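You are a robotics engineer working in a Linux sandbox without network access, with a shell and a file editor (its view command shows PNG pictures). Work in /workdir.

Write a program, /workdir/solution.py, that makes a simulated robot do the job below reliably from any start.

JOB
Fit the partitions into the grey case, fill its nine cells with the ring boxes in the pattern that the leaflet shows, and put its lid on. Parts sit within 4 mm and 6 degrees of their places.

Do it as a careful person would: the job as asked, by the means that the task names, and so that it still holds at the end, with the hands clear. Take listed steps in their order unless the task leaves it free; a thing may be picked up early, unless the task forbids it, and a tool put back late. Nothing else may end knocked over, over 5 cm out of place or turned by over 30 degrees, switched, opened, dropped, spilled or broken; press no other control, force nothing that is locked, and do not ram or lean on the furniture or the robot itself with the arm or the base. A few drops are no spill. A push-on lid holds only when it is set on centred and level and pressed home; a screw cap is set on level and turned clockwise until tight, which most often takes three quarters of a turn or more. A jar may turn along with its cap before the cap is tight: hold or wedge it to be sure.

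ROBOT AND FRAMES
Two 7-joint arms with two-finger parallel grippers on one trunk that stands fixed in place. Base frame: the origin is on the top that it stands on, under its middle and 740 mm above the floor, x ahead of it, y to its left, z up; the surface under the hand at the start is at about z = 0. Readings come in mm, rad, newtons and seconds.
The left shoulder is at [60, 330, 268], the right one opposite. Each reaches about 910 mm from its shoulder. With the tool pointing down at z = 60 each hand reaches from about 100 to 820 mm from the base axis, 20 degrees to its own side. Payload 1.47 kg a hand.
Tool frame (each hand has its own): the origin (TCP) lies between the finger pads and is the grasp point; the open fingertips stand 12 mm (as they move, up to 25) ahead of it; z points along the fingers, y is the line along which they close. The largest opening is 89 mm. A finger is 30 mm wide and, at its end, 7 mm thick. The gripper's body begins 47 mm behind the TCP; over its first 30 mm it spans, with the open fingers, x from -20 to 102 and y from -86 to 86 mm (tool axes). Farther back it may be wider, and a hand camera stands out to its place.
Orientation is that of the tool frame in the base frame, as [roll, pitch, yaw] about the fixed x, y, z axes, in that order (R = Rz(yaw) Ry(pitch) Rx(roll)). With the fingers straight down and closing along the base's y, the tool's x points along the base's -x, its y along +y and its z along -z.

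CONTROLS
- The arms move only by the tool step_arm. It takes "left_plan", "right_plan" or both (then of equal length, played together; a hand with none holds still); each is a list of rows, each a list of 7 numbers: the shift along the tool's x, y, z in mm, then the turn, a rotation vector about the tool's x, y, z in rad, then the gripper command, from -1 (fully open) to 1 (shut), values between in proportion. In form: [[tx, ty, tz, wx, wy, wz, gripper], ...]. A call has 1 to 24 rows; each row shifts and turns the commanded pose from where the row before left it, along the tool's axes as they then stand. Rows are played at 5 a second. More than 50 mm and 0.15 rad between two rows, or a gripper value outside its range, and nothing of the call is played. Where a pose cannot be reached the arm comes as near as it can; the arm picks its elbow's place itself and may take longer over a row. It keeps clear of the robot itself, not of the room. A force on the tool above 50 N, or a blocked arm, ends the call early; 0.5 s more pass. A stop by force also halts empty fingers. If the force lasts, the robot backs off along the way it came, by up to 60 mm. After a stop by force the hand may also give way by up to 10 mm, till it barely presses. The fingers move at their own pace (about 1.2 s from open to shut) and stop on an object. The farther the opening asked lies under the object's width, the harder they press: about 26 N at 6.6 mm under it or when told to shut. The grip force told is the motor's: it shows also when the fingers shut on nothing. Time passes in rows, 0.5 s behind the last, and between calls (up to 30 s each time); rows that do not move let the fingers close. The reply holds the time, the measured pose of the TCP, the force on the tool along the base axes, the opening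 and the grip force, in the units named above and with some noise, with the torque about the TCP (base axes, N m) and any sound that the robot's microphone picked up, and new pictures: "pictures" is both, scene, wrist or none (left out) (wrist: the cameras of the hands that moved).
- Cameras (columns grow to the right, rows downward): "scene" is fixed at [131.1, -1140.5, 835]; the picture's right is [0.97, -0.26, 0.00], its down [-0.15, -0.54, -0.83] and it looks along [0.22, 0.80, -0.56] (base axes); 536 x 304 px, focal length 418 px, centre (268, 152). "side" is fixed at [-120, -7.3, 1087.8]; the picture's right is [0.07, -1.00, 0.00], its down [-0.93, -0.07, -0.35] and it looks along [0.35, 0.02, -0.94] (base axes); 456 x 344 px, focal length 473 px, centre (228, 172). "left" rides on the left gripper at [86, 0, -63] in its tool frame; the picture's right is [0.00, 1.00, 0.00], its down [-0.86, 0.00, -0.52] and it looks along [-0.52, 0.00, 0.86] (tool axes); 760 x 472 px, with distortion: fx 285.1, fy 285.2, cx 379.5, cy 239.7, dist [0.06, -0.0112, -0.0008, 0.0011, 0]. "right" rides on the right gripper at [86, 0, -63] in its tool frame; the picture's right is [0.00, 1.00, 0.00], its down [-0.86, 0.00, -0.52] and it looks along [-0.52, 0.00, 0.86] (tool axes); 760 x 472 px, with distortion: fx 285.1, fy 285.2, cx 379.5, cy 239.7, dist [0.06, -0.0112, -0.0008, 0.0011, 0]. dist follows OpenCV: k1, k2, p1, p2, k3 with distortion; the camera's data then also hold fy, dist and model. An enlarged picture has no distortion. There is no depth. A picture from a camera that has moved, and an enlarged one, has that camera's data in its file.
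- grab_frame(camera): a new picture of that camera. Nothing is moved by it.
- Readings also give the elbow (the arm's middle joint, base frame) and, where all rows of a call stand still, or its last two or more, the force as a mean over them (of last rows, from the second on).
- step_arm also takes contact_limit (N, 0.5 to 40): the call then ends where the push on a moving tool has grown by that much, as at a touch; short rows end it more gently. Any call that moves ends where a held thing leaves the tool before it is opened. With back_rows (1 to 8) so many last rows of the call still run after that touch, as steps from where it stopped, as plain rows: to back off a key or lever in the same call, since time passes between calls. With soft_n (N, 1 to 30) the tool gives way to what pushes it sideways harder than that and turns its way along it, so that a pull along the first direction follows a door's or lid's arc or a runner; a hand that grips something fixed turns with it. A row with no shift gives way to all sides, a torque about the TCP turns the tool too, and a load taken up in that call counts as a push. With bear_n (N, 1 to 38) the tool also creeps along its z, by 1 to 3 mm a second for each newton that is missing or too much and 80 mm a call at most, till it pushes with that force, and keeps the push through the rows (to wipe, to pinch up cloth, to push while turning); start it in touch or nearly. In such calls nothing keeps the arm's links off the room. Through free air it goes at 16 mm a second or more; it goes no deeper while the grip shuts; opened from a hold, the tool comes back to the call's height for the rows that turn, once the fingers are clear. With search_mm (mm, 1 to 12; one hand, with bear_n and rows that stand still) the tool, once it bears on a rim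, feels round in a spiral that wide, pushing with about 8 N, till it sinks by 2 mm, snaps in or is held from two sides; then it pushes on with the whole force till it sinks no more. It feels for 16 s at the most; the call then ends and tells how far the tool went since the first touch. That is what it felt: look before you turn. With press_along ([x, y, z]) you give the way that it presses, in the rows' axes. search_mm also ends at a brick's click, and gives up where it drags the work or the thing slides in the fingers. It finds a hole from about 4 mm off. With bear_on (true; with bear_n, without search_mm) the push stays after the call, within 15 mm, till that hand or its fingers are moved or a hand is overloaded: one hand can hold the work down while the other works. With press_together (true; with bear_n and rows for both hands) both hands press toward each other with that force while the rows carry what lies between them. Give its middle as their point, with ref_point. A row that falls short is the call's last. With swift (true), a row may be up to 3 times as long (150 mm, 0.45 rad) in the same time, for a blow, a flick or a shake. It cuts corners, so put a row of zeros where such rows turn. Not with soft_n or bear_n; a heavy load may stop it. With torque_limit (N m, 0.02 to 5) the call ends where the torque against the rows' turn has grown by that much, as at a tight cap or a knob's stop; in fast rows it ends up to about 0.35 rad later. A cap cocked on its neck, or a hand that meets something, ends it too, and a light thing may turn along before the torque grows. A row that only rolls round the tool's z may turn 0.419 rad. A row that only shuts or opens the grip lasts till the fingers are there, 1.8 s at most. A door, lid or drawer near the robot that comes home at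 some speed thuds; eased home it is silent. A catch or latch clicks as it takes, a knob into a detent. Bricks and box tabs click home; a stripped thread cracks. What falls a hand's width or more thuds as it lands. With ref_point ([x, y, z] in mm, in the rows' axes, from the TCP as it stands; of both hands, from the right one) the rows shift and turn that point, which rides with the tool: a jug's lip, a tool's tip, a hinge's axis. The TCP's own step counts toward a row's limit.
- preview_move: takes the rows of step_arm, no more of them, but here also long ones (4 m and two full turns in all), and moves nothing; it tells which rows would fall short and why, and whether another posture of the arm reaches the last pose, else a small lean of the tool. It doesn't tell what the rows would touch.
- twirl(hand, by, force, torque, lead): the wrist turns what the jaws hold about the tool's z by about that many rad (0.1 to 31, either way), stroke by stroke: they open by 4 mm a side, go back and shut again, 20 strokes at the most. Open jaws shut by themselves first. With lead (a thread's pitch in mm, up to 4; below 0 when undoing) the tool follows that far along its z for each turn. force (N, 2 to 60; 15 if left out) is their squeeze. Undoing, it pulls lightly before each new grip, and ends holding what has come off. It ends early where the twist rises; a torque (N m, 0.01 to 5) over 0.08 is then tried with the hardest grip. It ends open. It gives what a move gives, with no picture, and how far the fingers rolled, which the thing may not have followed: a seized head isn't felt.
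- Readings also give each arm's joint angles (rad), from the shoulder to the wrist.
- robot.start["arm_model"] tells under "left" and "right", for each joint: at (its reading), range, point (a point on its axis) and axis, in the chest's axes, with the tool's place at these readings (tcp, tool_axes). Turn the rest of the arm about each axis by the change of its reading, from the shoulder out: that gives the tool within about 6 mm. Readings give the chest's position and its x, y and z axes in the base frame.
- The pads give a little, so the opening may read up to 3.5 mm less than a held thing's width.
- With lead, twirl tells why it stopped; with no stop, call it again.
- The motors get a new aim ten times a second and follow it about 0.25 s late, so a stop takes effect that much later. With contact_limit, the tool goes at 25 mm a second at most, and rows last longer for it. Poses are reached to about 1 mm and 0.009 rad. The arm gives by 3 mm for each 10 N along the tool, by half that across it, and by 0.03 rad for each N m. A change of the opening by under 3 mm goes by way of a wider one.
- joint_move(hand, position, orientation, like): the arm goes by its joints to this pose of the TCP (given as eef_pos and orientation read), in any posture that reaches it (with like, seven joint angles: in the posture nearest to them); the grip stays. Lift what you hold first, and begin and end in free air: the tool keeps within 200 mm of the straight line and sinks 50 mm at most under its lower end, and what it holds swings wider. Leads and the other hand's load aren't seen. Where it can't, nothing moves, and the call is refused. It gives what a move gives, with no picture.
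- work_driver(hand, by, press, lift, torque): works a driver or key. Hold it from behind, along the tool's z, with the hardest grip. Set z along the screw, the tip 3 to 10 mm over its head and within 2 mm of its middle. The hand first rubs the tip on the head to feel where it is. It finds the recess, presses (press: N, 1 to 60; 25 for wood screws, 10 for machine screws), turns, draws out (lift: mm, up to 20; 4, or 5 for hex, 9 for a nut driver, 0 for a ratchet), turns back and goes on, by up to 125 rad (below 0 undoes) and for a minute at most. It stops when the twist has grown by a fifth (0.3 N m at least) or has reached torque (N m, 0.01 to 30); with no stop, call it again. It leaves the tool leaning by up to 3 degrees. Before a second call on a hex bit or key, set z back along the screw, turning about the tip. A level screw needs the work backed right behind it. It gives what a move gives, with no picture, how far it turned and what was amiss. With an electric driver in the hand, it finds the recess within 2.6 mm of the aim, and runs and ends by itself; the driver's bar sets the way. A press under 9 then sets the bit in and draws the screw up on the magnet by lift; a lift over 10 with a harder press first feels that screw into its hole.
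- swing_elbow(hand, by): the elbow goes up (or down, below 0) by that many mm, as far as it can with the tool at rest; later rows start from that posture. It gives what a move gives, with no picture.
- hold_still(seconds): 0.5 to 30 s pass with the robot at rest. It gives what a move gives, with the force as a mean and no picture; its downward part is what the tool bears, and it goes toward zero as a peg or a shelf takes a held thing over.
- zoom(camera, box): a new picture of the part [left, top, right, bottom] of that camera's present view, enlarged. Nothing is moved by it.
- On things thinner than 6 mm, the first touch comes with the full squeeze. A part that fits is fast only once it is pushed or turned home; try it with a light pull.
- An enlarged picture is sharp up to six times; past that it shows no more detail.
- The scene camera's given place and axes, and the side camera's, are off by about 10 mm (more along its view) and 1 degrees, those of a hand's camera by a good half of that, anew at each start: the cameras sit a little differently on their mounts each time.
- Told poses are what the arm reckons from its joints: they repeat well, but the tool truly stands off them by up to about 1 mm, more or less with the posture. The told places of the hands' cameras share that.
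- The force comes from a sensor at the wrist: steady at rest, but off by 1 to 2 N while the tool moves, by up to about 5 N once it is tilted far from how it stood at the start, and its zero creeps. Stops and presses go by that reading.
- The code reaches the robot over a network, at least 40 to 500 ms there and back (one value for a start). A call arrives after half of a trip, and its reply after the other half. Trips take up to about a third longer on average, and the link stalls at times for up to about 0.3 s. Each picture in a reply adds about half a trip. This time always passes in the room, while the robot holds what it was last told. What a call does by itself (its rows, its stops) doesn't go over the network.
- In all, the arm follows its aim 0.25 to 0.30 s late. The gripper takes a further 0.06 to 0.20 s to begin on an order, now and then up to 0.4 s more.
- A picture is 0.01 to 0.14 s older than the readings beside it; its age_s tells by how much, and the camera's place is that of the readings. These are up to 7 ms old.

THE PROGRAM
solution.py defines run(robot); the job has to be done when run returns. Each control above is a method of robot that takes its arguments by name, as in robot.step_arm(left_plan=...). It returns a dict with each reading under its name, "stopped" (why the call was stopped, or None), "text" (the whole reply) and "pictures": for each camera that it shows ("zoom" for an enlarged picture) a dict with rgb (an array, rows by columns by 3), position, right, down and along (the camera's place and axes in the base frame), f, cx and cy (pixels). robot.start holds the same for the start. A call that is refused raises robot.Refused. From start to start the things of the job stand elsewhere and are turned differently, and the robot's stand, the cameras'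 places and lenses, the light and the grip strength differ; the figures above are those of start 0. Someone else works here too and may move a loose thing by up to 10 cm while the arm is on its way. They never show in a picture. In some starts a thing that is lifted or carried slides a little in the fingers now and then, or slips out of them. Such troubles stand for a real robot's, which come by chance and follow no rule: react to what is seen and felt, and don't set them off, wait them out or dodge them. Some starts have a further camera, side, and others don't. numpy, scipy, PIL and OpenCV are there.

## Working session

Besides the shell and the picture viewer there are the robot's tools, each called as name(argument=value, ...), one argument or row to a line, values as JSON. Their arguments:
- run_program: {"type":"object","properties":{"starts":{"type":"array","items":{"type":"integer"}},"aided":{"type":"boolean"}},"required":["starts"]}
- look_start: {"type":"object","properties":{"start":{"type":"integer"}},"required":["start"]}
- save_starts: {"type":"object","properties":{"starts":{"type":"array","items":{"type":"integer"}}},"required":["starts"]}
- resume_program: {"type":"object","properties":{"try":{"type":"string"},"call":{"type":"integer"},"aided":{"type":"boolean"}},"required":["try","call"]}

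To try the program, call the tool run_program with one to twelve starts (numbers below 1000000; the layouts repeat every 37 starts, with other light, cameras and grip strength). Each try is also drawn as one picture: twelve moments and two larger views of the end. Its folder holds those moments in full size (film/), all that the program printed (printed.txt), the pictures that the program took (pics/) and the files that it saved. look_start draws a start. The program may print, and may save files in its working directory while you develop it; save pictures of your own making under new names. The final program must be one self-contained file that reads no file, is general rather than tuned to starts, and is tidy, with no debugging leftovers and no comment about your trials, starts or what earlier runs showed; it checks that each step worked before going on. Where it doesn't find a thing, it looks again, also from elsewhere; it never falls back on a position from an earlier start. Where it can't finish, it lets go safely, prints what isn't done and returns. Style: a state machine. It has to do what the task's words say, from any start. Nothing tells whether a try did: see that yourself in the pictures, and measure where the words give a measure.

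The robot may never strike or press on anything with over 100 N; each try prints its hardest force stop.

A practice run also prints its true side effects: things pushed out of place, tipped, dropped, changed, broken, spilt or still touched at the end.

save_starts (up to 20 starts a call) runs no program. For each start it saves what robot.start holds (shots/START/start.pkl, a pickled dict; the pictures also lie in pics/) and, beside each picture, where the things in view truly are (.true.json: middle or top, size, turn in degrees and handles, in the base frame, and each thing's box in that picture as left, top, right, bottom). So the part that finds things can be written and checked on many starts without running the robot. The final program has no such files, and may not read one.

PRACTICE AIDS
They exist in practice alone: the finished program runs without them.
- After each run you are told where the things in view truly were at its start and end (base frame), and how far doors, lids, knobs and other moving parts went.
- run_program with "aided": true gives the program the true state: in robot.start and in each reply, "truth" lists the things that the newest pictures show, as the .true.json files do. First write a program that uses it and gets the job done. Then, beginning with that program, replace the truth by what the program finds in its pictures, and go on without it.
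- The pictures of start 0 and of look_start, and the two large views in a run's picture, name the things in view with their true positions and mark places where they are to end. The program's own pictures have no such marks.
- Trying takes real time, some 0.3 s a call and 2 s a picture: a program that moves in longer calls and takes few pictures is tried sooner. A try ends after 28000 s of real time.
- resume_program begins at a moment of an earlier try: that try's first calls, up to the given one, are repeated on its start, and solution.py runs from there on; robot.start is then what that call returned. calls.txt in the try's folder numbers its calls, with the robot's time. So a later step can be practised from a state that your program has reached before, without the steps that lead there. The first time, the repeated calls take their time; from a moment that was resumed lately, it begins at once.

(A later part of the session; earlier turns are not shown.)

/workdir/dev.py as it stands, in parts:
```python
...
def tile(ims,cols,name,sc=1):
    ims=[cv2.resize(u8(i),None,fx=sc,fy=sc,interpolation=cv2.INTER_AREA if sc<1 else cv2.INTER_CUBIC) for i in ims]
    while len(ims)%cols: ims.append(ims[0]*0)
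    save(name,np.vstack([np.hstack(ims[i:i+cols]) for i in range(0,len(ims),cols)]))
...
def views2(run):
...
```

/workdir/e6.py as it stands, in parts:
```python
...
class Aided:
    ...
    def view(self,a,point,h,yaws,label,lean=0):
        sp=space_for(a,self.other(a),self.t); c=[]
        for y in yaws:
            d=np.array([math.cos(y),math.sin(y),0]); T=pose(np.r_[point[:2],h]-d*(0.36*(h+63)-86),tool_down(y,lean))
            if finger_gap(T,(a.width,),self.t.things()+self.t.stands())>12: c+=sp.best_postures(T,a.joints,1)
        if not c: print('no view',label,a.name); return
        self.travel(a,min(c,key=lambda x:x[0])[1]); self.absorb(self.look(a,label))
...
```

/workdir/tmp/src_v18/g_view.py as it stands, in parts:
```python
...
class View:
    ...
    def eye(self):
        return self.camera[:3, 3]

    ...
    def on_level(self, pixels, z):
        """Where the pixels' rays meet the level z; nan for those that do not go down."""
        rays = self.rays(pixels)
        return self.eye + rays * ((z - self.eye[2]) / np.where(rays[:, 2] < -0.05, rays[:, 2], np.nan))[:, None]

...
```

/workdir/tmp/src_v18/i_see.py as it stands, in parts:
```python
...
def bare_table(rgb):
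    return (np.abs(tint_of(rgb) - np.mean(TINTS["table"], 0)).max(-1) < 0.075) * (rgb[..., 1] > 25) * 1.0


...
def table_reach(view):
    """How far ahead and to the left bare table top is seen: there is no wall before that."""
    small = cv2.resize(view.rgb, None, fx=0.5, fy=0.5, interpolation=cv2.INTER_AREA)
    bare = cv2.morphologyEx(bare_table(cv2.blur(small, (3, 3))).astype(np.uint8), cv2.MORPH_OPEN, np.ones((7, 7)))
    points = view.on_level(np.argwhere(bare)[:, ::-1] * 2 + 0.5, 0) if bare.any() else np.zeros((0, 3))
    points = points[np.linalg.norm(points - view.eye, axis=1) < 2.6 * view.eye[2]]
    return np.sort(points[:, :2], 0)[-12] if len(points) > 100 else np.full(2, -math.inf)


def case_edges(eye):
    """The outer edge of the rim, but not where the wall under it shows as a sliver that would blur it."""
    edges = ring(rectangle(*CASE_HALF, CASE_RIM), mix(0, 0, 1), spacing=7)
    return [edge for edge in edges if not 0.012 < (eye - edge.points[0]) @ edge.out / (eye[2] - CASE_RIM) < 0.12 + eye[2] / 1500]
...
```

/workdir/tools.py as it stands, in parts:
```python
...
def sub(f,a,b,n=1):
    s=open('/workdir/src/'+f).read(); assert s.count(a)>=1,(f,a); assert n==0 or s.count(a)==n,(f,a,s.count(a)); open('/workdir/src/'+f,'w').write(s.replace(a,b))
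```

run_program(
  starts=[0,6],
  aided=true,
)

```text
start 0: the program ran to its end; ended at 1506 s after 730 calls; force stops 13, the hardest at 63 N; side effects: none; picture: runs/036_start0/film.png
truly, at the start (base frame, mm): long partition middle [229.0, -265.0, 17.0], turned -90.0 degrees; short partition middle [297.0, -265.0, 17.0], turned -90.0 degrees; long partition middle [263.0, -265.0, 17.0], turned -90.0 degrees; short partition middle [331.0, -265.0, 17.0], turned -90.0 degrees; red ring box middle [192.0, 100.0, 20.0], turned 158.0 degrees; green ring box middle [206.0, 307.0, 20.0], turned 88.0 degrees; blue ring box middle [192.0, 10.0, 20.0], turned 109.0 degrees; cream ring box middle [381.0, 315.0, 20.0], turned -24.0 degrees; yellow ring box middle [405.0, 183.0, 20.0], turned -91.0 degrees; cream ring box middle [503.0, 338.0, 20.0], turned -121.0 degrees; blue ring box middle [161.0, 209.0, 20.0], turned -24.0 degrees; green ring box middle [187.0, -70.0, 20.0], turned -120.0 degrees; red ring box middle [335.0, 399.0, 20.0], turned -38.0 degrees; window lid middle [498.0, -299.0, 24.0], turned 5.0 degrees; trade case middle [365.0, -10.0, 13.0], turned -90.0 degrees; case leaflet middle [578.0, 47.0, 133.0], turned -89.0 degrees
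truly, at the end (base frame, mm): long partition middle [337.0, -10.0, 14.0], turned -90.0 degrees; short partition middle [365.0, 24.0, 14.0], turned 0.0 degrees; long partition middle [393.0, -10.0, 14.0], turned -90.0 degrees; short partition middle [365.0, -44.0, 14.0], turned 0.0 degrees; red ring box middle [309.0, 62.0, 23.0], turned -89.0 degrees; green ring box middle [311.0, -10.0, 23.0], turned 90.0 degrees; blue ring box middle [422.0, 60.0, 23.0], turned -89.0 degrees; cream ring box middle [364.0, -86.0, 34.0], turned -6.0 degrees; yellow ring box middle [367.0, -9.0, 31.0], turned -84.0 degrees; cream ring box middle [368.0, 56.0, 31.0], turned -82.0 degrees; blue ring box middle [309.0, -77.0, 23.0], turned -92.0 degrees; green ring box middle [426.0, -7.0, 33.0], turned -92.0 degrees; red ring box middle [422.0, -80.0, 23.0], turned -89.0 degrees; window lid middle [498.0, -299.0, 24.0], turned 5.0 degrees
not go into its place
approach: the cream ring box is not where it was
approach: the cream ring box is not where it was
search: no way was found for the right arm
search: the right arm was stopped on its way
approach: the green ring box or its neighbour stands otherwise than was thought
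search: the left arm was stopped on its way
search: the right arm was stopped on its way
search: the right arm was stopped on its way
search: the left arm was stopped on its way
search: the right arm was stopped on its way
Not done: green ring box at (56, 0) in the case; cream ring box at (0, 68) in the case; yellow ring box at (0, 0) in the case; cream ring box at (0, -
END t 1506 calls 730 pics 170 cpu 260

start 6: the program ran to its end; ended at 1877 s after 877 calls; force stops 7, the hardest at 79 N; side effects: none; picture: runs/036_start6/film.png
truly, at the start (base frame, mm): long partition middle [229.0, -115.0, 17.0], turned -90.0 degrees; short partition middle [297.0, -115.0, 17.0], turned -90.0 degrees; long partition middle [263.0, -115.0, 17.0], turned -90.0 degrees; short partition middle [331.0, -115.0, 17.0], turned -90.0 degrees; red ring box middle [237.0, 380.0, 20.0], turned -170.0 degrees; green ring box middle [502.0, 512.0, 20.0], turned -138.0 degrees; blue ring box middle [262.0, 459.0, 20.0], turned -109.0 degrees; cream ring box middle [133.0, 464.0, 20.0], turned 158.0 degrees; yellow ring box middle [465.0, 313.0, 20.0], turned 107.0 degrees; cream ring box middle [446.0, 427.0, 20.0], turned -137.0 degrees; blue ring box middle [134.0, 82.0, 20.0], turned 121.0 degrees; green ring box middle [132.0, 164.0, 20.0], turned 14.0 degrees; red ring box middle [192.0, 243.0, 20.0], turned 75.0 degrees; window lid middle [546.0, -168.0, 24.0], turned 116.0 degrees; trade case middle [365.0, 140.0, 13.0], turned -90.0 degrees; case leaflet middle [624.0, 220.0, 133.0], turned -90.0 degrees
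truly, at the end (base frame, mm): long partition middle [394.0, 140.0, 14.0], turned -90.0 degrees; short partition middle [365.0, 173.0, 14.0], turned 0.0 degrees; long partition middle [337.0, 140.0, 14.0], turned -90.0 degrees; short partition middle [365.0, 106.0, 14.0], turned 0.0 degrees; red ring box middle [421.0, 70.0, 23.0], turned 90.0 degrees; green ring box middle [421.0, 139.0, 23.0], turned 89.0 degrees; blue ring box middle [422.0, 209.0, 23.0], turned -90.0 degrees; cream ring box middle [372.0, 77.0, 23.0], turned 90.0 degrees; yellow ring box middle [367.0, 143.0, 23.0], turned 88.0 degrees; cream ring box middle [365.0, 207.0, 23.0], turned 90.0 degrees; blue ring box middle [311.0, 74.0, 23.0], turned 90.0 degrees; green ring box middle [309.0, 138.0, 23.0], turned 90.0 degrees; red ring box middle [127.0, -131.0, 20.0], turned -1.0 degrees; window lid middle [546.0, -168.0, 24.0], turned 116.0 degrees
gain: the red ring box does not go into its place
try_again: the red ring box does not go into its place
search: the left arm was stopped on its way
search: the right arm was stopped on its way
approach: the green ring box or its neighbour stands otherwise than was thought
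verify: the green ring box does not sit right
staged_carry: the left arm was stopped on its way
search: the right arm was stopped on its way
search: the left arm was stopped on its way
search: the left arm was stopped on its way
search: the left arm was stopped on its way
Not done: cream ring box at (0, -68) in the case; red ring box at (-56, 68) in the case; lid at (0, 0) in the case
END t 1877 calls 877 pics 221 cpu 332
```

```bash
cd /workdir && for r in 036_start0 036_start6; do grep -nE "stopped joint_move|CLOSE" runs/$r/log.txt | cut -c1-250; echo; done
```

```text
234:    #146 CLOSE joint_move left wall 202 leaflet 360 deviation 36 q [ 0.67 -0.02  0.59  2.38  0.01  0.77 -0.85]
453:    #303 CLOSE joint_move left wall 192 leaflet 263 deviation 22 q [ 0.71 -0.02  0.15  2.02  0.    1.14 -2.29]
491:    #325 CLOSE joint_move left wall 92 leaflet 383 deviation 25 q [ 2.52 -0.91 -0.17  2.02 -0.15  2.02 -0.01]
492:    #326 CLOSE joint_move left wall 46 leaflet 323 deviation 28 q [ 2.46 -1.26 -0.28  2.8  -0.26  1.59  0.01]
553:    #365 CLOSE joint_move right wall 108 leaflet 161 deviation 127 q [ 0.21  0.72  0.1   0.81 -0.28  1.62 -2.69]
554:    #365 stopped joint_move: stopped (right hand): the force on the tool passed its limit at 50 N (the readings are from after the stop); the commanded pose is now the measured one pos [ 698.5 -219.1  306.1] F [-12.7  -2.2   3.4] w 88.8
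599:    #398 stopped joint_move: stopped (left hand): the force on the tool passed its limit at 50 N (the readings are from after the stop); the commanded pose is now the measured one pos [716.7 394.7 282.7] F [-0.5 -0.4 -0.2] w 0.0
604:    #400 CLOSE joint_move left wall 96 leaflet 110 deviation 54 q [ 0.24  0.43 -0.31  1.52  0.06  1.06 -1.01]
605:    #400 stopped joint_move: stopped (left hand): the force on the tool passed its limit at 63 N (the readings are from after the stop); the commanded pose is now the measured one pos [685.  350.5 231.5] F [-1.1 -0.8 -6. ] w 0.0
840:    #567 CLOSE joint_move right wall 93 leaflet 286 deviation 84 q [-0.04  0.51 -0.13  1.09  0.07  1.53 -0.95]
841:    #567 stopped joint_move: stopped (right hand): the force on the tool passed its limit at 50 N (the readings are from after the stop); the commanded pose is now the measured one pos [ 668.4 -404.4  324.3] F [ 0.2  0.6 -1.6] w 56.1
847:    #568 CLOSE joint_move right wall 94 leaflet 236 deviation 279 q [-0.02  0.38 -0.01  1.29  0.18  1.4  -0.64]
848:    #568 stopped joint_move: stopped (right hand): the force on the tool passed its limit at 50 N (the readings are from after the stop); the commanded pose is now the measured one pos [ 661.1 -308.   327.1] F [-0.2  2.3 -1.3] w 56.1
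871:    #587 CLOSE joint_move right wall 86 leaflet 209 deviation 57 q [ 0.41  0.46 -0.48  1.3  -0.03  1.22 -2.29]
872:    #587 stopped joint_move: stopped (right hand): the force on the tool passed its limit at 50 N (the readings are from after the stop); the commanded pose is now the measured one pos [ 700.4 -347.9  316.7] F [-1.9  0.5 -1.7] w 56.1
879:    #588 CLOSE joint_move right wall 88 leaflet 206 deviation 147 q [ 0.39  0.36 -0.43  1.46 -0.01  1.1  -1.83]
880:    #588 stopped joint_move: stopped (right hand): the force on the tool passed its limit at 50 N (the readings are from after the stop); the commanded pose is now the measured one pos [ 691.2 -334.9  312. ] F [-0.6  0.6 -1.4] w 58.5
1088:    #676 CLOSE joint_move right wall 85 leaflet 230 deviation 94 q [-0.06  0.44  0.12  1.2   0.18  1.32  2.19]
1089:    #676 stopped joint_move: stopped (right hand): the force on the tool passed its limit at 55 N (the readings are from after the stop); the commanded pose is now the measured one pos [ 696.8 -266.5  342.9] F [-0.4  1.6 -1.5] w 48.9
1116:    #684 CLOSE joint_move left wall 87 leaflet 206 deviation 78 q [ 0.29  0.45 -0.46  1.28 -0.03  1.22 -2.36]
1117:    #684 stopped joint_move: stopped (left hand): the force on the tool passed its limit at 50 N (the readings are from after the stop); the commanded pose is now the measured one pos [699.3 408.1 332.3] F [-1.3 -0.4 -0.2] w 56.4
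1124:    #686 CLOSE joint_move right wall 85 leaflet 219 deviation 46 q [ 0.34  0.43 -0.44  1.38 -0.01  1.1  -2.39]
1125:    #686 stopped joint_move: stopped (right hand): the force on the tool passed its limit at 52 N (the readings are from after the stop); the commanded pose is now the measured one pos [ 708.3 -367.6  307.8] F [-1.3  1.2 -1.5] w 48.3
1132:    #687 CLOSE joint_move right wall 85 leaflet 210 deviation 122 q [ 0.39  0.34 -0.46  1.52  0.03  1.01 -1.8 ]
1133:    #687 stopped joint_move: stopped (right hand): the force on the tool passed its limit at 50 N (the readings are from after the stop); the commanded pose is now the measured one pos [ 696.3 -346.4  305.6] F [-0.6  0.6 -0.4] w 48.9
1175:    #709 CLOSE joint_move left wall 86 leaflet 191 deviation 100 q [ 0.33  0.36 -0.39  1.37  0.28  1.2   1.58]
1176:    #709 stopped joint_move: stopped (left hand): the force on the tool passed its limit at 50 N (the readings are from after the stop); the commanded pose is now the measured one pos [690.3 291.2 337.2] F [-4.3  0.2 -0.2] w 56.1
1206:    #727 CLOSE joint_move right wall 104 leaflet 447 deviation 218 q [-0.25 -0.85 -0.12  1.88  0.57  2.44  0.16]
1207:    #729 CLOSE joint_move right wall 94 leaflet 275 deviation 36 q [-0.11  0.56  0.02  0.97  0.04  1.65  0.71]
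1208:    #729 stopped joint_move: stopped (right hand): the force on the tool passed its limit at 50 N (the readings are from after the stop); the commanded pose is now the measured one pos [ 664.7 -376.9  330.6] F [-4.2  2.1  0.2] w 48.9

4:    #2 CLOSE joint_move right wall 256 leaflet 325 deviation 61 q [ 0.8  -0.01  0.12  1.95  0.    1.2  -2.22]
265:    #172 CLOSE joint_move left wall 147 leaflet 190 deviation 24 q [-0.3   0.03 -0.07  1.97  0.    1.14 -1.15]
584:    #384 CLOSE joint_move left wall 157 leaflet 407 deviation 301 q [ 2.99 -0.89  0.08  1.89  2.52 -1.18 -2.29]
585:    #385 CLOSE joint_move left wall 143 leaflet 405 deviation 93 q [ 2.5  -0.98 -0.01  2.04  2.5  -0.2  -2.68]
587:    #391 CLOSE joint_move left wall 99 leaflet 452 deviation 216 q [ 2.56 -0.8   0.53  1.99  2.12 -1.1  -2.41]
811:    #557 CLOSE joint_move left wall 153 leaflet 243 deviation 255 q [ 0.16  0.58 -0.56  0.87  0.33  1.6   0.87]
812:    #557 stopped joint_move: stopped (left hand): the force on the tool passed its limit at 79 N (the readings are from after the stop); the commanded pose is now the measured one pos [689.  410.7 391.9] F [-9.1 -0.5 -2.5] w 57.7
948:    #657 CLOSE joint_move left wall 148 leaflet 185 deviation 375 q [ 0.15  0.45  0.15  1.21 -0.18  1.26 -1.46]
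949:    #657 stopped joint_move: stopped (left hand): the force on the tool passed its limit at 64 N (the readings are from after the stop); the commanded pose is now the measured one pos [696.  185.8 335.4] F [-0.7 -0.1  1.1] w 38.0
954:    #659 stopped joint_move: stopped (right hand): the force on the tool passed its limit at 50 N (the readings are from after the stop); the commanded pose is now the measured one pos [ 717.5 -188.4  277.4] F [-1.1  0.6 -0.1] w 0.0
1277:    #832 stopped joint_move: stopped (left hand): the held thing left the tool; the commanded pose is now the measured one pos [367.  204.2 105. ] F [-0.1  0.2  0.1] w 0.0
1397:    #867 CLOSE joint_move right wall 153 leaflet 245 deviation 50 q [ 0.57  0.52 -0.47  1.22 -0.04  1.26 -2.13]
1398:    #867 stopped joint_move: stopped (right hand): the force on the tool passed its limit at 76 N (the readings are from after the stop); the commanded pose is now the measured one pos [ 702.5 -231.   313.9] F [-8.4 -1.4 -0.5] w 60.9
1404:    #871 CLOSE joint_move left wall 160 leaflet 430 deviation 498 q [ 0.05  0.58 -0.67  0.42  0.28  1.28 -1.51]
1405:    #871 stopped joint_move: stopped (left hand): the force on the tool passed its limit at 50 N (the readings are from after the stop); the commanded pose is now the measured one pos [714.2 480.6 664. ] F [-3.   0.7 -0.7] w 45.2
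1411:    #872 CLOSE joint_move left wall 149 leaflet 420 deviation 325 q [ 0.03  0.57 -0.64  0.55  0.26  1.24 -1.71]
1412:    #872 stopped joint_move: stopped (left hand): the force on the tool passed its limit at 50 N (the readings are from after the stop); the commanded pose is now the measured one pos [723.8 517.4 615.4] F [-11.5  -0.7  -5.3] w 49.3
1418:    #873 CLOSE joint_move left wall 147 leaflet 419 deviation 643 q [ 0.08  0.53 -0.64  0.63  0.23  1.21 -1.74]
1419:    #873 stopped joint_move: stopped (left hand): the force on the tool passed its limit at 50 N (the readings are from after the stop); the commanded pose is now the measured one pos [724.7 504.7 615. ] F [-16.6  -4.5  -7.6] w 45.2
```

View /workdir/runs/036_start0/film.png

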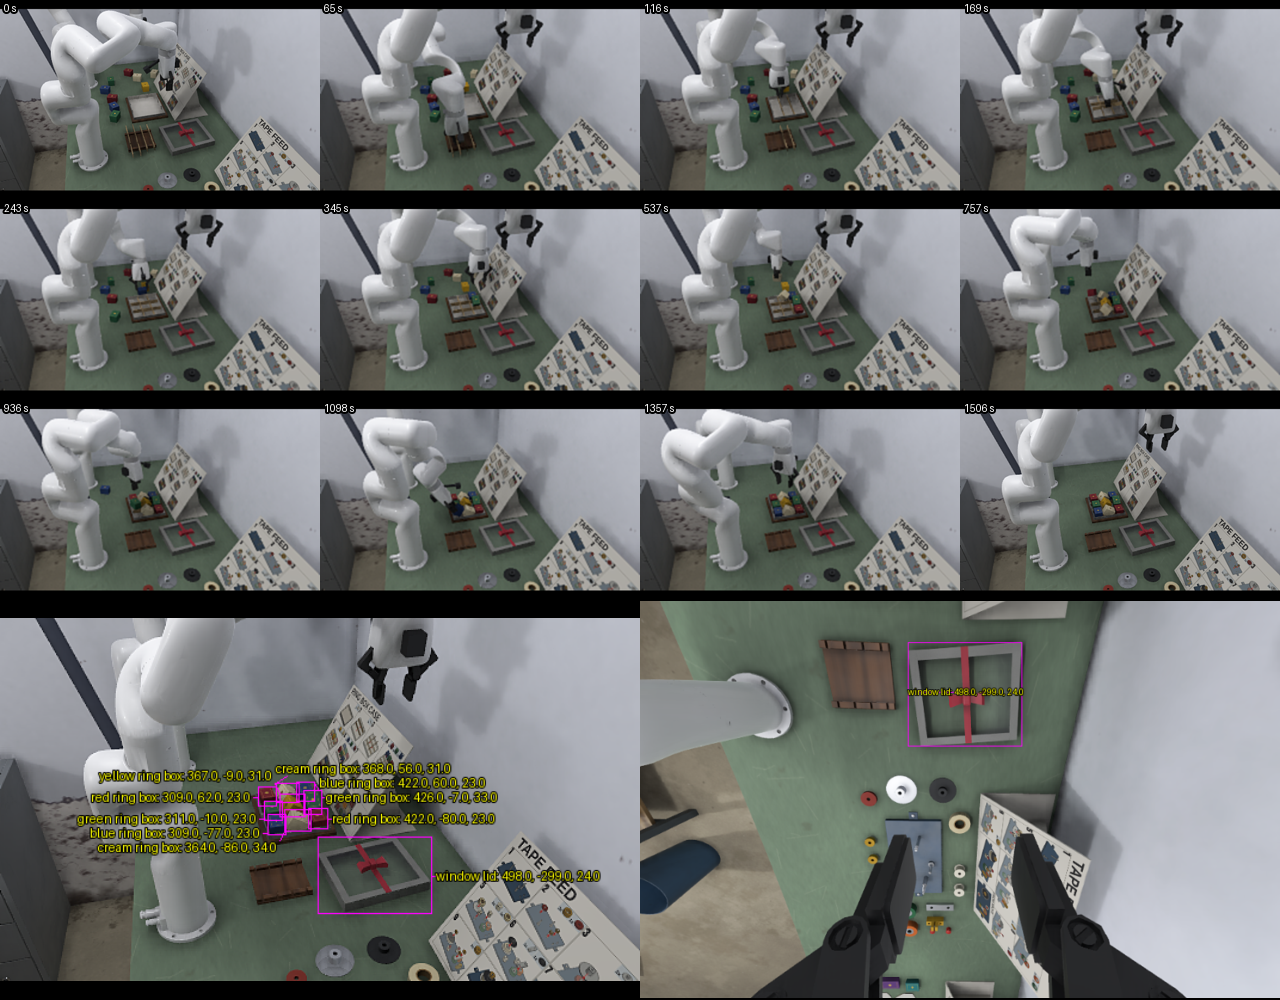

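```bash
cd /workdir && cat > t_reach.py <<'E'
from dev import *
ims=[]
for run in sys.argv[1:]:
    L=views2(run); out=[]; case=L[-1]['case']
    for i,r in enumerate(L):
        if r['state'] in('calibrate','search','examine','approach','find_case'):
            v=r['view'](); t=table_reach(v)-case[:2,3]; out.append((i,t,v))
    top=sorted(out,key=lambda o:-o[1][0])[:4]
    print(run,'x',[(i,L[i]['state'],int(t[0])) for i,t,v in top],'y',[(i,int(t[1])) for i,t,v in sorted(out,key=lambda o:-o[1][1])[:3]])
    for i,t,v in top[:2]:
        if t[0]>390:
            small = cv2.resize(v.rgb, None, fx=0.5, fy=0.5, interpolation=cv2.INTER_AREA)
            bare = cv2.morphologyEx(bare_table(cv2.blur(small, (3, 3))).astype(np.uint8), cv2.MORPH_OPEN, np.ones((7, 7)))
            px=np.argwhere(bare); p=v.on_level(px[:,::-1]*2+.5,0); bad=px[p[:,0]>case[0,3]+385]
            small[bad[:,0],bad[:,1]]=(255,0,255); ims.append(small*1.2)
if ims: tile(ims[:6],2,'h.png',1.5)
E
python t_reach.py 036_start0 036_start6
```

```text
036_start0 x [(80, 'examine', 482), (57, 'examine', 418), (26, 'examine', 416), (81, 'examine', 405)] y [(112, 591), (131, 591), (103, 590)]
036_start6 x [(112, 'examine', 547), (141, 'examine', 382), (161, 'examine', 382), (168, 'examine', 381)] y [(94, 594), (181, 594), (101, 594)]
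```

View /workdir/tmp/h.png

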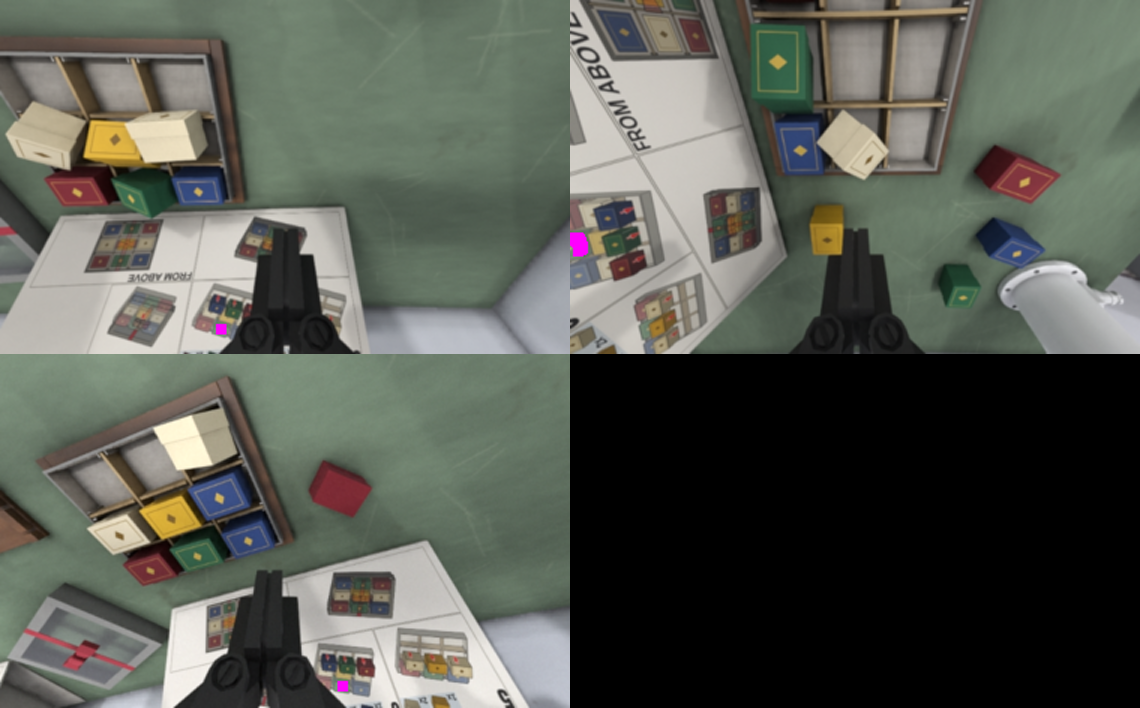

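```bash
cd /workdir && python - <<'E'
from tools import sub
sub('i_see.py','''    """How far ahead and to the left bare table top is seen: there is no wall before that."""
    small = cv2.resize(view.rgb, None, fx=0.5, fy=0.5, interpolation=cv2.INTER_AREA)
    bare = cv2.morphologyEx(bare_table(cv2.blur(small, (3, 3))).astype(np.uint8), cv2.MORPH_OPEN, np.ones((7, 7)))
    points = view.on_level(np.argwhere(bare)[:, ::-1] * 2 + 0.5, 0) if bare.any() else np.zeros((0, 3))
    points = points[np.linalg.norm(points - view.eye, axis=1) < 2.6 * view.eye[2]]
    return np.sort(points[:, :2], 0)[-12] if len(points) > 100 else np.full(2, -math.inf)
''','''    """How far ahead and to the left bare table top is seen: there is no wall before that.

    Only wide areas count, since the leaflet has small green prints."""
    small = cv2.resize(view.rgb, None, fx=0.5, fy=0.5, interpolation=cv2.INTER_AREA)
    bare = cv2.morphologyEx(bare_table(cv2.blur(small, (3, 3))).astype(np.uint8), cv2.MORPH_OPEN, np.ones((7, 7)))
    _, labels, sizes, _ = cv2.connectedComponentsWithStats(bare)
    bare *= sizes[labels, cv2.CC_STAT_AREA] > 2500
    points = view.on_level(np.argwhere(bare)[:, ::-1] * 2 + 0.5, 0) if bare.any() else np.zeros((0, 3))
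    points = points[np.linalg.norm(points - view.eye, axis=1) < 2.6 * view.eye[2]]
    return np.sort(points[:, :2], 0)[-20] if len(points) > 100 else np.full(2, -math.inf)
''')
E
time python t_reach.py $(ls runs | grep -E "^0(25|3[0-6])") | cut -c1-170; du -sh runs; df -h . | tail -1
```

```text
025_start188 x [(76, 'approach', 379), (33, 'approach', 376), (0, 'calibrate', 375), (4, 'calibrate', 373)] y [(53, 591), (57, 591), (1, 591)]
025_start189 x [(32, 'approach', 376), (4, 'calibrate', 375), (36, 'approach', 375), (1, 'calibrate', 372)] y [(32, 592), (36, 591), (5, 590)]
025_start190 x [(36, 'search', 378), (5, 'calibrate', 378), (4, 'calibrate', 378), (7, 'calibrate', 377)] y [(5, 593), (6, 591), (53, 591)]
025_start193 x [(40, 'search', 377), (5, 'calibrate', 376), (7, 'calibrate', 375), (4, 'calibrate', 375)] y [(44, 593), (43, 593), (41, 593)]
025_start194 x [(66, 'approach', 378), (4, 'calibrate', 374), (1, 'calibrate', 374), (5, 'calibrate', 372)] y [(45, 593), (41, 593), (29, 593)]
025_start195 x [(62, 'approach', 380), (29, 'approach', 377), (5, 'calibrate', 373), (1, 'calibrate', 373)] y [(37, 595), (6, 593), (2, 593)]
025_start196 x [(73, 'approach', 373), (1, 'calibrate', 373), (5, 'calibrate', 371), (4, 'calibrate', 371)] y [(5, 594), (57, 592), (1, 592)]
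025_start197 x [(74, 'approach', 377), (0, 'calibrate', 375), (4, 'calibrate', 374), (54, 'approach', 374)] y [(37, 594), (1, 593), (5, 593)]
025_start198 x [(27, 'search', 379), (28, 'search', 377), (22, 'search', 377), (33, 'search', 377)] y [(2, 595), (29, 595), (27, 593)]
025_start199 x [(73, 'approach', 377), (0, 'calibrate', 375), (5, 'calibrate', 374), (1, 'calibrate', 373)] y [(1, 594), (51, 593), (47, 593)]
025_start202 x [(66, 'approach', 379), (7, 'calibrate', 378), (43, 'search', 378), (5, 'calibrate', 377)] y [(44, 593), (1, 592), (5, 592)]
025_start203 x [(28, 'approach', 377), (5, 'calibrate', 374), (0, 'calibrate', 373), (64, 'approach', 373)] y [(5, 593), (43, 591), (47, 591)]
030_start198 x [(52, 'approach', 378), (26, 'examine', 377), (56, 'approach', 376), (24, 'examine', 375)] y [(33, 593), (44, 593), (2, 593)]
2.0G	runs
/dev/vda        252G  3.6G   78G   5% /Traceback (most recent call last):
  File "/workdir/t_reach.py", line 6, in <module>
    if r['state'] in('calibrate','search','examine','approach','find_case'):
       ~^^^^^^^^^
TypeError: 'NoneType' object is not subscriptable

real	0m12.158s
user	0m11.467s
sys	0m0.587s
```

```bash
cd /workdir && sed -i "s/if r\['state'\] in(/if r and r['state'] in(/" t_reach.py && python t_reach.py $(ls runs | grep -E "^0(3[2-6])") | cut -c1-150; grep -nE "STAGE|^[a-zA-Z]|last part|aside|try_again" runs/036_start6/log.txt | cut -c1-220 | head -90
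```

```text
032_start0 x [(10, 'search', 373), (42, 'search', 372), (0, 'calibrate', 372), (5, 'calibrate', 371)] y [(1, 594), (5, 590), (2, 589)]
032_start16 x [(65, 'search', 376), (3, 'calibrate', 375), (41, 'examine', 375), (48, 'examine', 375)] y [(5, 591), (1, 590), (6, 588)]
032_start20 x [(4, 'calibrate', 375), (35, 'examine', 375), (6, 'calibrate', 374), (3, 'calibrate', 374)] y [(5, 586), (3, 586), (0, 526)]
032_start6 x [(43, 'examine', 379), (37, 'examine', 378), (54, 'examine', 378), (5, 'calibrate', 378)] y [(5, 590), (1, 589), (2, 584)]
033_start190 x [(5, 'calibrate', 377), (14, 'examine', 377), (7, 'calibrate', 376), (9, 'search', 375)] y [(5, 595), (10, 591), (1, 591)]
033_start195 x [(1, 'calibrate', 379), (5, 'calibrate', 369), (0, 'calibrate', 368), (16, 'examine', 368)] y [(2, 603), (1, 595), (5, 591)]
033_start197 x [(4, 'calibrate', 375), (0, 'calibrate', 374), (5, 'calibrate', 372), (1, 'calibrate', 372)] y [(1, 591), (5, 591), (2, 586)]
033_start198 x [(4, 'calibrate', 376), (5, 'calibrate', 370), (1, 'calibrate', 360), (0, 'calibrate', 355)] y [(5, 596), (6, 586), (1, 577)]
033_start53 x [(4, 'calibrate', 376), (3, 'calibrate', 376), (5, 'calibrate', 375), (7, 'calibrate', 375)] y [(5, 592), (1, 592), (6, 588)]
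033_start57 x [(4, 'calibrate', 375), (6, 'calibrate', 372), (3, 'calibrate', 370), (7, 'search', 367)] y [(3, 591), (5, 588), (0, 574)]
033_start61 x [(0, 'calibrate', 380), (1, 'calibrate', 375), (7, 'calibrate', 374), (5, 'calibrate', 374)] y [(2, 600), (5, 591), (6, 589)]
033_start67 x [(20, 'examine', 377), (7, 'calibrate', 374), (5, 'calibrate', 374), (3, 'calibrate', 373)] y [(5, 593), (6, 593), (1, 590)]
034_start0 x [(67, 'examine', 379), (66, 'examine', 378), (74, 'search', 378), (85, 'search', 378)] y [(34, 594), (90, 594), (99, 594)]
034_start6 x [(33, 'examine', 380), (30, 'examine', 379), (73, 'search', 378), (29, 'search', 378)] y [(31, 592), (30, 592), (1, 592)]
035_start0 x [(53, 'examine', 376), (52, 'examine', 376), (47, 'approach', 376), (107, 'search', 376)] y [(78, 594), (23, 594), (51, 593)]
035_start6 x [(73, 'examine', 381), (30, 'examine', 380), (26, 'search', 380), (55, 'examine', 379)] y [(73, 593), (55, 593), (1, 592)]
036_start0 x [(147, 'search', 376), (60, 'search', 376), (133, 'search', 375), (52, 'approach', 375)] y [(131, 591), (112, 590), (103, 590)]
036_start6 x [(141, 'examine', 381), (168, 'examine', 381), (190, 'examine', 379), (41, 'search', 378)] y [(94, 594), (101, 594), (92, 593)]
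76:grasp: the long partition is not between the fingers
96:    last part long partition [ 219.9 -116.3   18.8] yaw 89.9 tilt 95.1 err [-0.1 -1.3  1.8] yaw -0.1 [([220.0, -115.0, 17.0], 90), ([263.0, -115.0, 17.0], 0)]
196:    STAGED fall of blue ring box [-33.7 -14.8  40. ] [ 0.  -6.6 25.9]
197:staged_carry: staged
218:    last part long partition [393.9 141.8  13.7] yaw 90.0 tilt 0.8 err [ 0.9  1.8 -0.3] yaw -0.0 [([393.0, 140.0, 14.0], 0), ([336.0, 141.0, 14.0], 4)]
260:    STAGED fall of green ring box [ 19.5 -17.6  40. ] [ 0.   4.  17.6]
261:staged_carry: staged
312:    STAGED fall of red ring box [-12.5  -7.7  40. ] [  0.    9.3 -15.9]
313:staged_carry: staged
365:    STAGED fall of cream ring box [-39.3  13.6  40. ] [ 0.  -6.  26.6]
366:staged_carry: staged
388:    last part red ring box [421.7  70.   23. ] yaw 89.8 tilt 0.0 err [ 1.7 -1.   0. ] yaw -0.2 [([420.0, 71.0, 23.0], 0), ([192.0, 243.0, 20.0], 0)]
407:    last part red ring box [421.7  70.   23. ] yaw 89.8 tilt 0.0 err [ 1.7 -1.   0. ] yaw -0.2 [([420.0, 71.0, 23.0], 0), ([192.0, 243.0, 20.0], 0)]
415:search: no way was found for the left arm
427:    STAGED fall of yellow ring box [ 26.9 -20.8  40. ] [  0.   -6.7 -16.6]
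428:staged_carry: staged
450:    last part yellow ring box [358.8 147.   31.9] yaw 125.5 tilt 87.6 err [ 0.8 -1.   1.9] yaw 85.5 [([358.0, 148.0, 30.0], 90)]
455:       aside [170.   53.3  30.2] yaw 135.0 tilt 27.5 tool tilt at pick 12 at drop 48
463:[604s #296] set_aside
520:    last part yellow ring box [366.  139.1  23. ] yaw 89.6 tilt 0.0 err [ 1.  -0.9  0. ] yaw -0.4 [([365.0, 140.0, 23.0], 0)]
537:    STAGED fall of cream ring box [31.9  9.6 40. ] [0.  3.9 0.1]
538:staged_carry: staged
560:    last part cream ring box [409.8  70.7  55.2] yaw 87.8 tilt 4.7 err [  6.8 -14.3  -7.8] yaw -1.2 [([403.0, 85.0, 63.0], 0), ([308.0, 215.0, 34.0], 90)]
576:    last part cream ring box [409.8  70.7  55.2] yaw 87.8 tilt 4.7 err [  6.8 -14.3  -7.8] yaw -1.2 [([403.0, 85.0, 63.0], 0), ([308.0, 215.0, 34.0], 90)]
594:    last part cream ring box [409.8  70.7  55.2] yaw 87.8 tilt 4.7 err [  6.8 -14.3  -7.8] yaw -1.2 [([403.0, 85.0, 63.0], 0), ([308.0, 215.0, 34.0], 90)]
613:    last part cream ring box [406.7  82.4  60. ] yaw 87.5 tilt 1.1 err [ 3.7 -2.6 -3. ] yaw -1.5 [([403.0, 85.0, 63.0], 0), ([308.0, 215.0, 34.0], 90)]
657:    STAGED fall of red ring box [35.7 29.2 40. ] [ 0.  -8.6 -0.3]
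658:staged_carry: staged
673:    last part red ring box [405.4 329.4  15.7] yaw 46.4 tilt 176.8 err [213.4  86.4  -4.3] yaw -28.6 [([421.0, 71.0, 23.0], 0), ([192.0, 243.0, 20.0], 0)]
677:       aside [ 220.  -276.7   33.2] yaw 45.0 tilt 117.5 tool tilt at pick 17 at drop 48
686:[989s #469] set_aside
703:    last part red ring box [ 229.6 -265.8   24.3] yaw -133.2 tilt 88.6 err [-0.4  0.2 -2.7] yaw -88.2 [([422.0, 70.0, 23.0], 0), ([230.0, -266.0, 27.0], 90)]
707:       aside [ 110.  -126.7   30.2] yaw 180.0 tilt 27.5 tool tilt at pick 13 at drop 48
716:[1056s #492] set_aside
745:[1092s #512] try_again
753:[1097s #516] try_again
761:[1101s #520] try_again
762:try_again: the red ring box does not go into its place
776:    STAGED fall of green ring box [-2.3 31.6 40. ] [  0.   -7.2 -16.3]
777:staged_carry: staged
807:    last part red ring box [ 123.6 -126.5   19.7] yaw -0.0 tilt 0.2 err [ 0.6  1.5 -0.3] yaw -0.0 [([421.0, 70.0, 23.0], 0), ([123.0, -128.0, 20.0], 0)]
813:search: the left arm was stopped on its way
824:    STAGED fall of blue ring box [-1.3  2.1 40. ] [ 0.   8.1 11.3]
825:staged_carry: staged
848:    last part red ring box [ 123.6 -126.5   19.7] yaw -0.0 tilt 0.2 err [ 0.6  1.5 -0.3] yaw -0.0 [([420.0, 70.0, 23.0], 0), ([123.0, -128.0, 20.0], 0)]
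867:line_up: the red ring box could not be brought over its place
882:line_up: the red ring box could not be brought over its place
903:[1322s #624] try_again
904:try_again: the red ring box does not go into its place
925:[1352s #641] try_again
933:[1356s #645] try_again
941:[1361s #649] try_again
942:try_again: the red ring box does not go into its place
950:search: the left arm was stopped on its way
955:search: the right arm was stopped on its way
986:    last part red ring box [ 125.6 -131.2   20. ] yaw -0.8 tilt 0.2 err [-1.4 -0.2  0. ] yaw 0.2 [([421.0, 70.0, 23.0], 0), ([127.0, -131.0, 20.0], 0)]
1021:    last part blue ring box [312.3  72.   35.4] yaw -178.4 tilt 89.9 err [-0.7 -2.   1.4] yaw 1.6 [([422.0, 209.0, 23.0], 0), ([313.0, 74.0, 34.0], 90)]
1027:       aside [ 150.  -226.7   27. ] yaw 180.0 tilt 27.5 tool tilt at pick 33 at drop 48
1035:[1496s #699] set_aside
1119:    last part green ring box [311.2 134.9  33. ] yaw 3.1 tilt 148.5 err [ 1.2 -1.1 -1. ] yaw 2.1 [([421.0, 139.0, 23.0], 0), ([310.0, 136.0, 34.0], 151)]
1125:       aside [260.  353.3  33.2] yaw -0.0 tilt 117.5 tool tilt at pick 18 at drop 48
1130:approach: the green ring box or its neighbour stands otherwise than was thought
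1136:       aside [400.  -46.7  33.2] yaw 45.0 tilt 117.5 tool tilt at pick 5 at drop 36
1144:[1609s #750] set_aside
1169:    last part green ring box [416.6 -33.4  27.4] yaw -2.7 tilt 90.6 err [ 0.6 -1.4  0.4] yaw 41.3 [([421.0, 139.0, 23.0], 0), ([416.0, -32.0, 27.0], 90)]
1197:verify: the green ring box does not sit right
1245:    last part cream ring box [306.6 208.1  24.5] yaw 91.0 tilt 97.0 err [ 1.6 -0.9  1.5] yaw -0.0 [([372.0, 77.0, 23.0], 0), ([305.0, 209.0, 23.0], 90)]
1249:       aside [ 230.  -296.7   27. ] yaw 135.0 tilt 27.5 tool tilt at pick 21 at drop 48
1257:[1740s #816] set_aside
1278:staged_carry: the left arm was stopped on its way
1399:search: the right arm was stopped on its way
1406:search: the left arm was stopped on its way
1413:search: the left arm was stopped on its way
1420:search: the left arm was stopped on its way
1435:Not done: cream ring box at (0, -68) in the case; red ring box at (-56, 68) in the case; lid at (0, 0) in the case
1436:END t 1877 calls 877 pics 221 cpu 332 
```

```bash
cd /workdir && grep -H "left the tool" runs/*/log.txt | sed 's/runs\///; s/\/log.txt//; s/stopped.*left the tool.*pos/ /' | awk '{print $1,$2,$3,$4,$5,$6,$7}' | cut -c1-100; grep -H "not between the fingers" runs/*/log.txt | sed 's/runs\///; s/\/log.txt//' | cut -c1-90 | uniq -c
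```

```text
025_start190: #139 [ 421. -108.9 105.1] F
025_start198: #77 [371.2 76.4 92. ] F
030_start198: #78 [ 332.1 -118.4 84.1] F
032_start16: #134 [285.9 -89.7 80.5] F [
033_start195: #59 [ 295. -317.7 101.4] F
033_start67: #78 [ 246.6 -316.3 65.7] F
034_start6: #166 [192. 244. 110.7] F [-0.5
035_start6: #386 [133.7 81.9 85.7] F [-1.4
036_start6: #25 [ 229.4 -136. 88.8] F
036_start6: #832 [367. 204.2 105. ] F
      1 030_start198:grasp: the short partition is not between the fingers
      1 032_start16:grasp: the long partition is not between the fingers
      1 033_start190:staged_carry: the long partition is not between the fingers
      1 033_start195:grasp: the short partition is not between the fingers
      1 033_start67:grasp: the short partition is not between the fingers
      1 034_start6:grasp: the red ring box is not between the fingers
      1 035_start6:grasp: the blue ring box is not between the fingers
      1 036_start6:grasp: the long partition is not between the fingers
```

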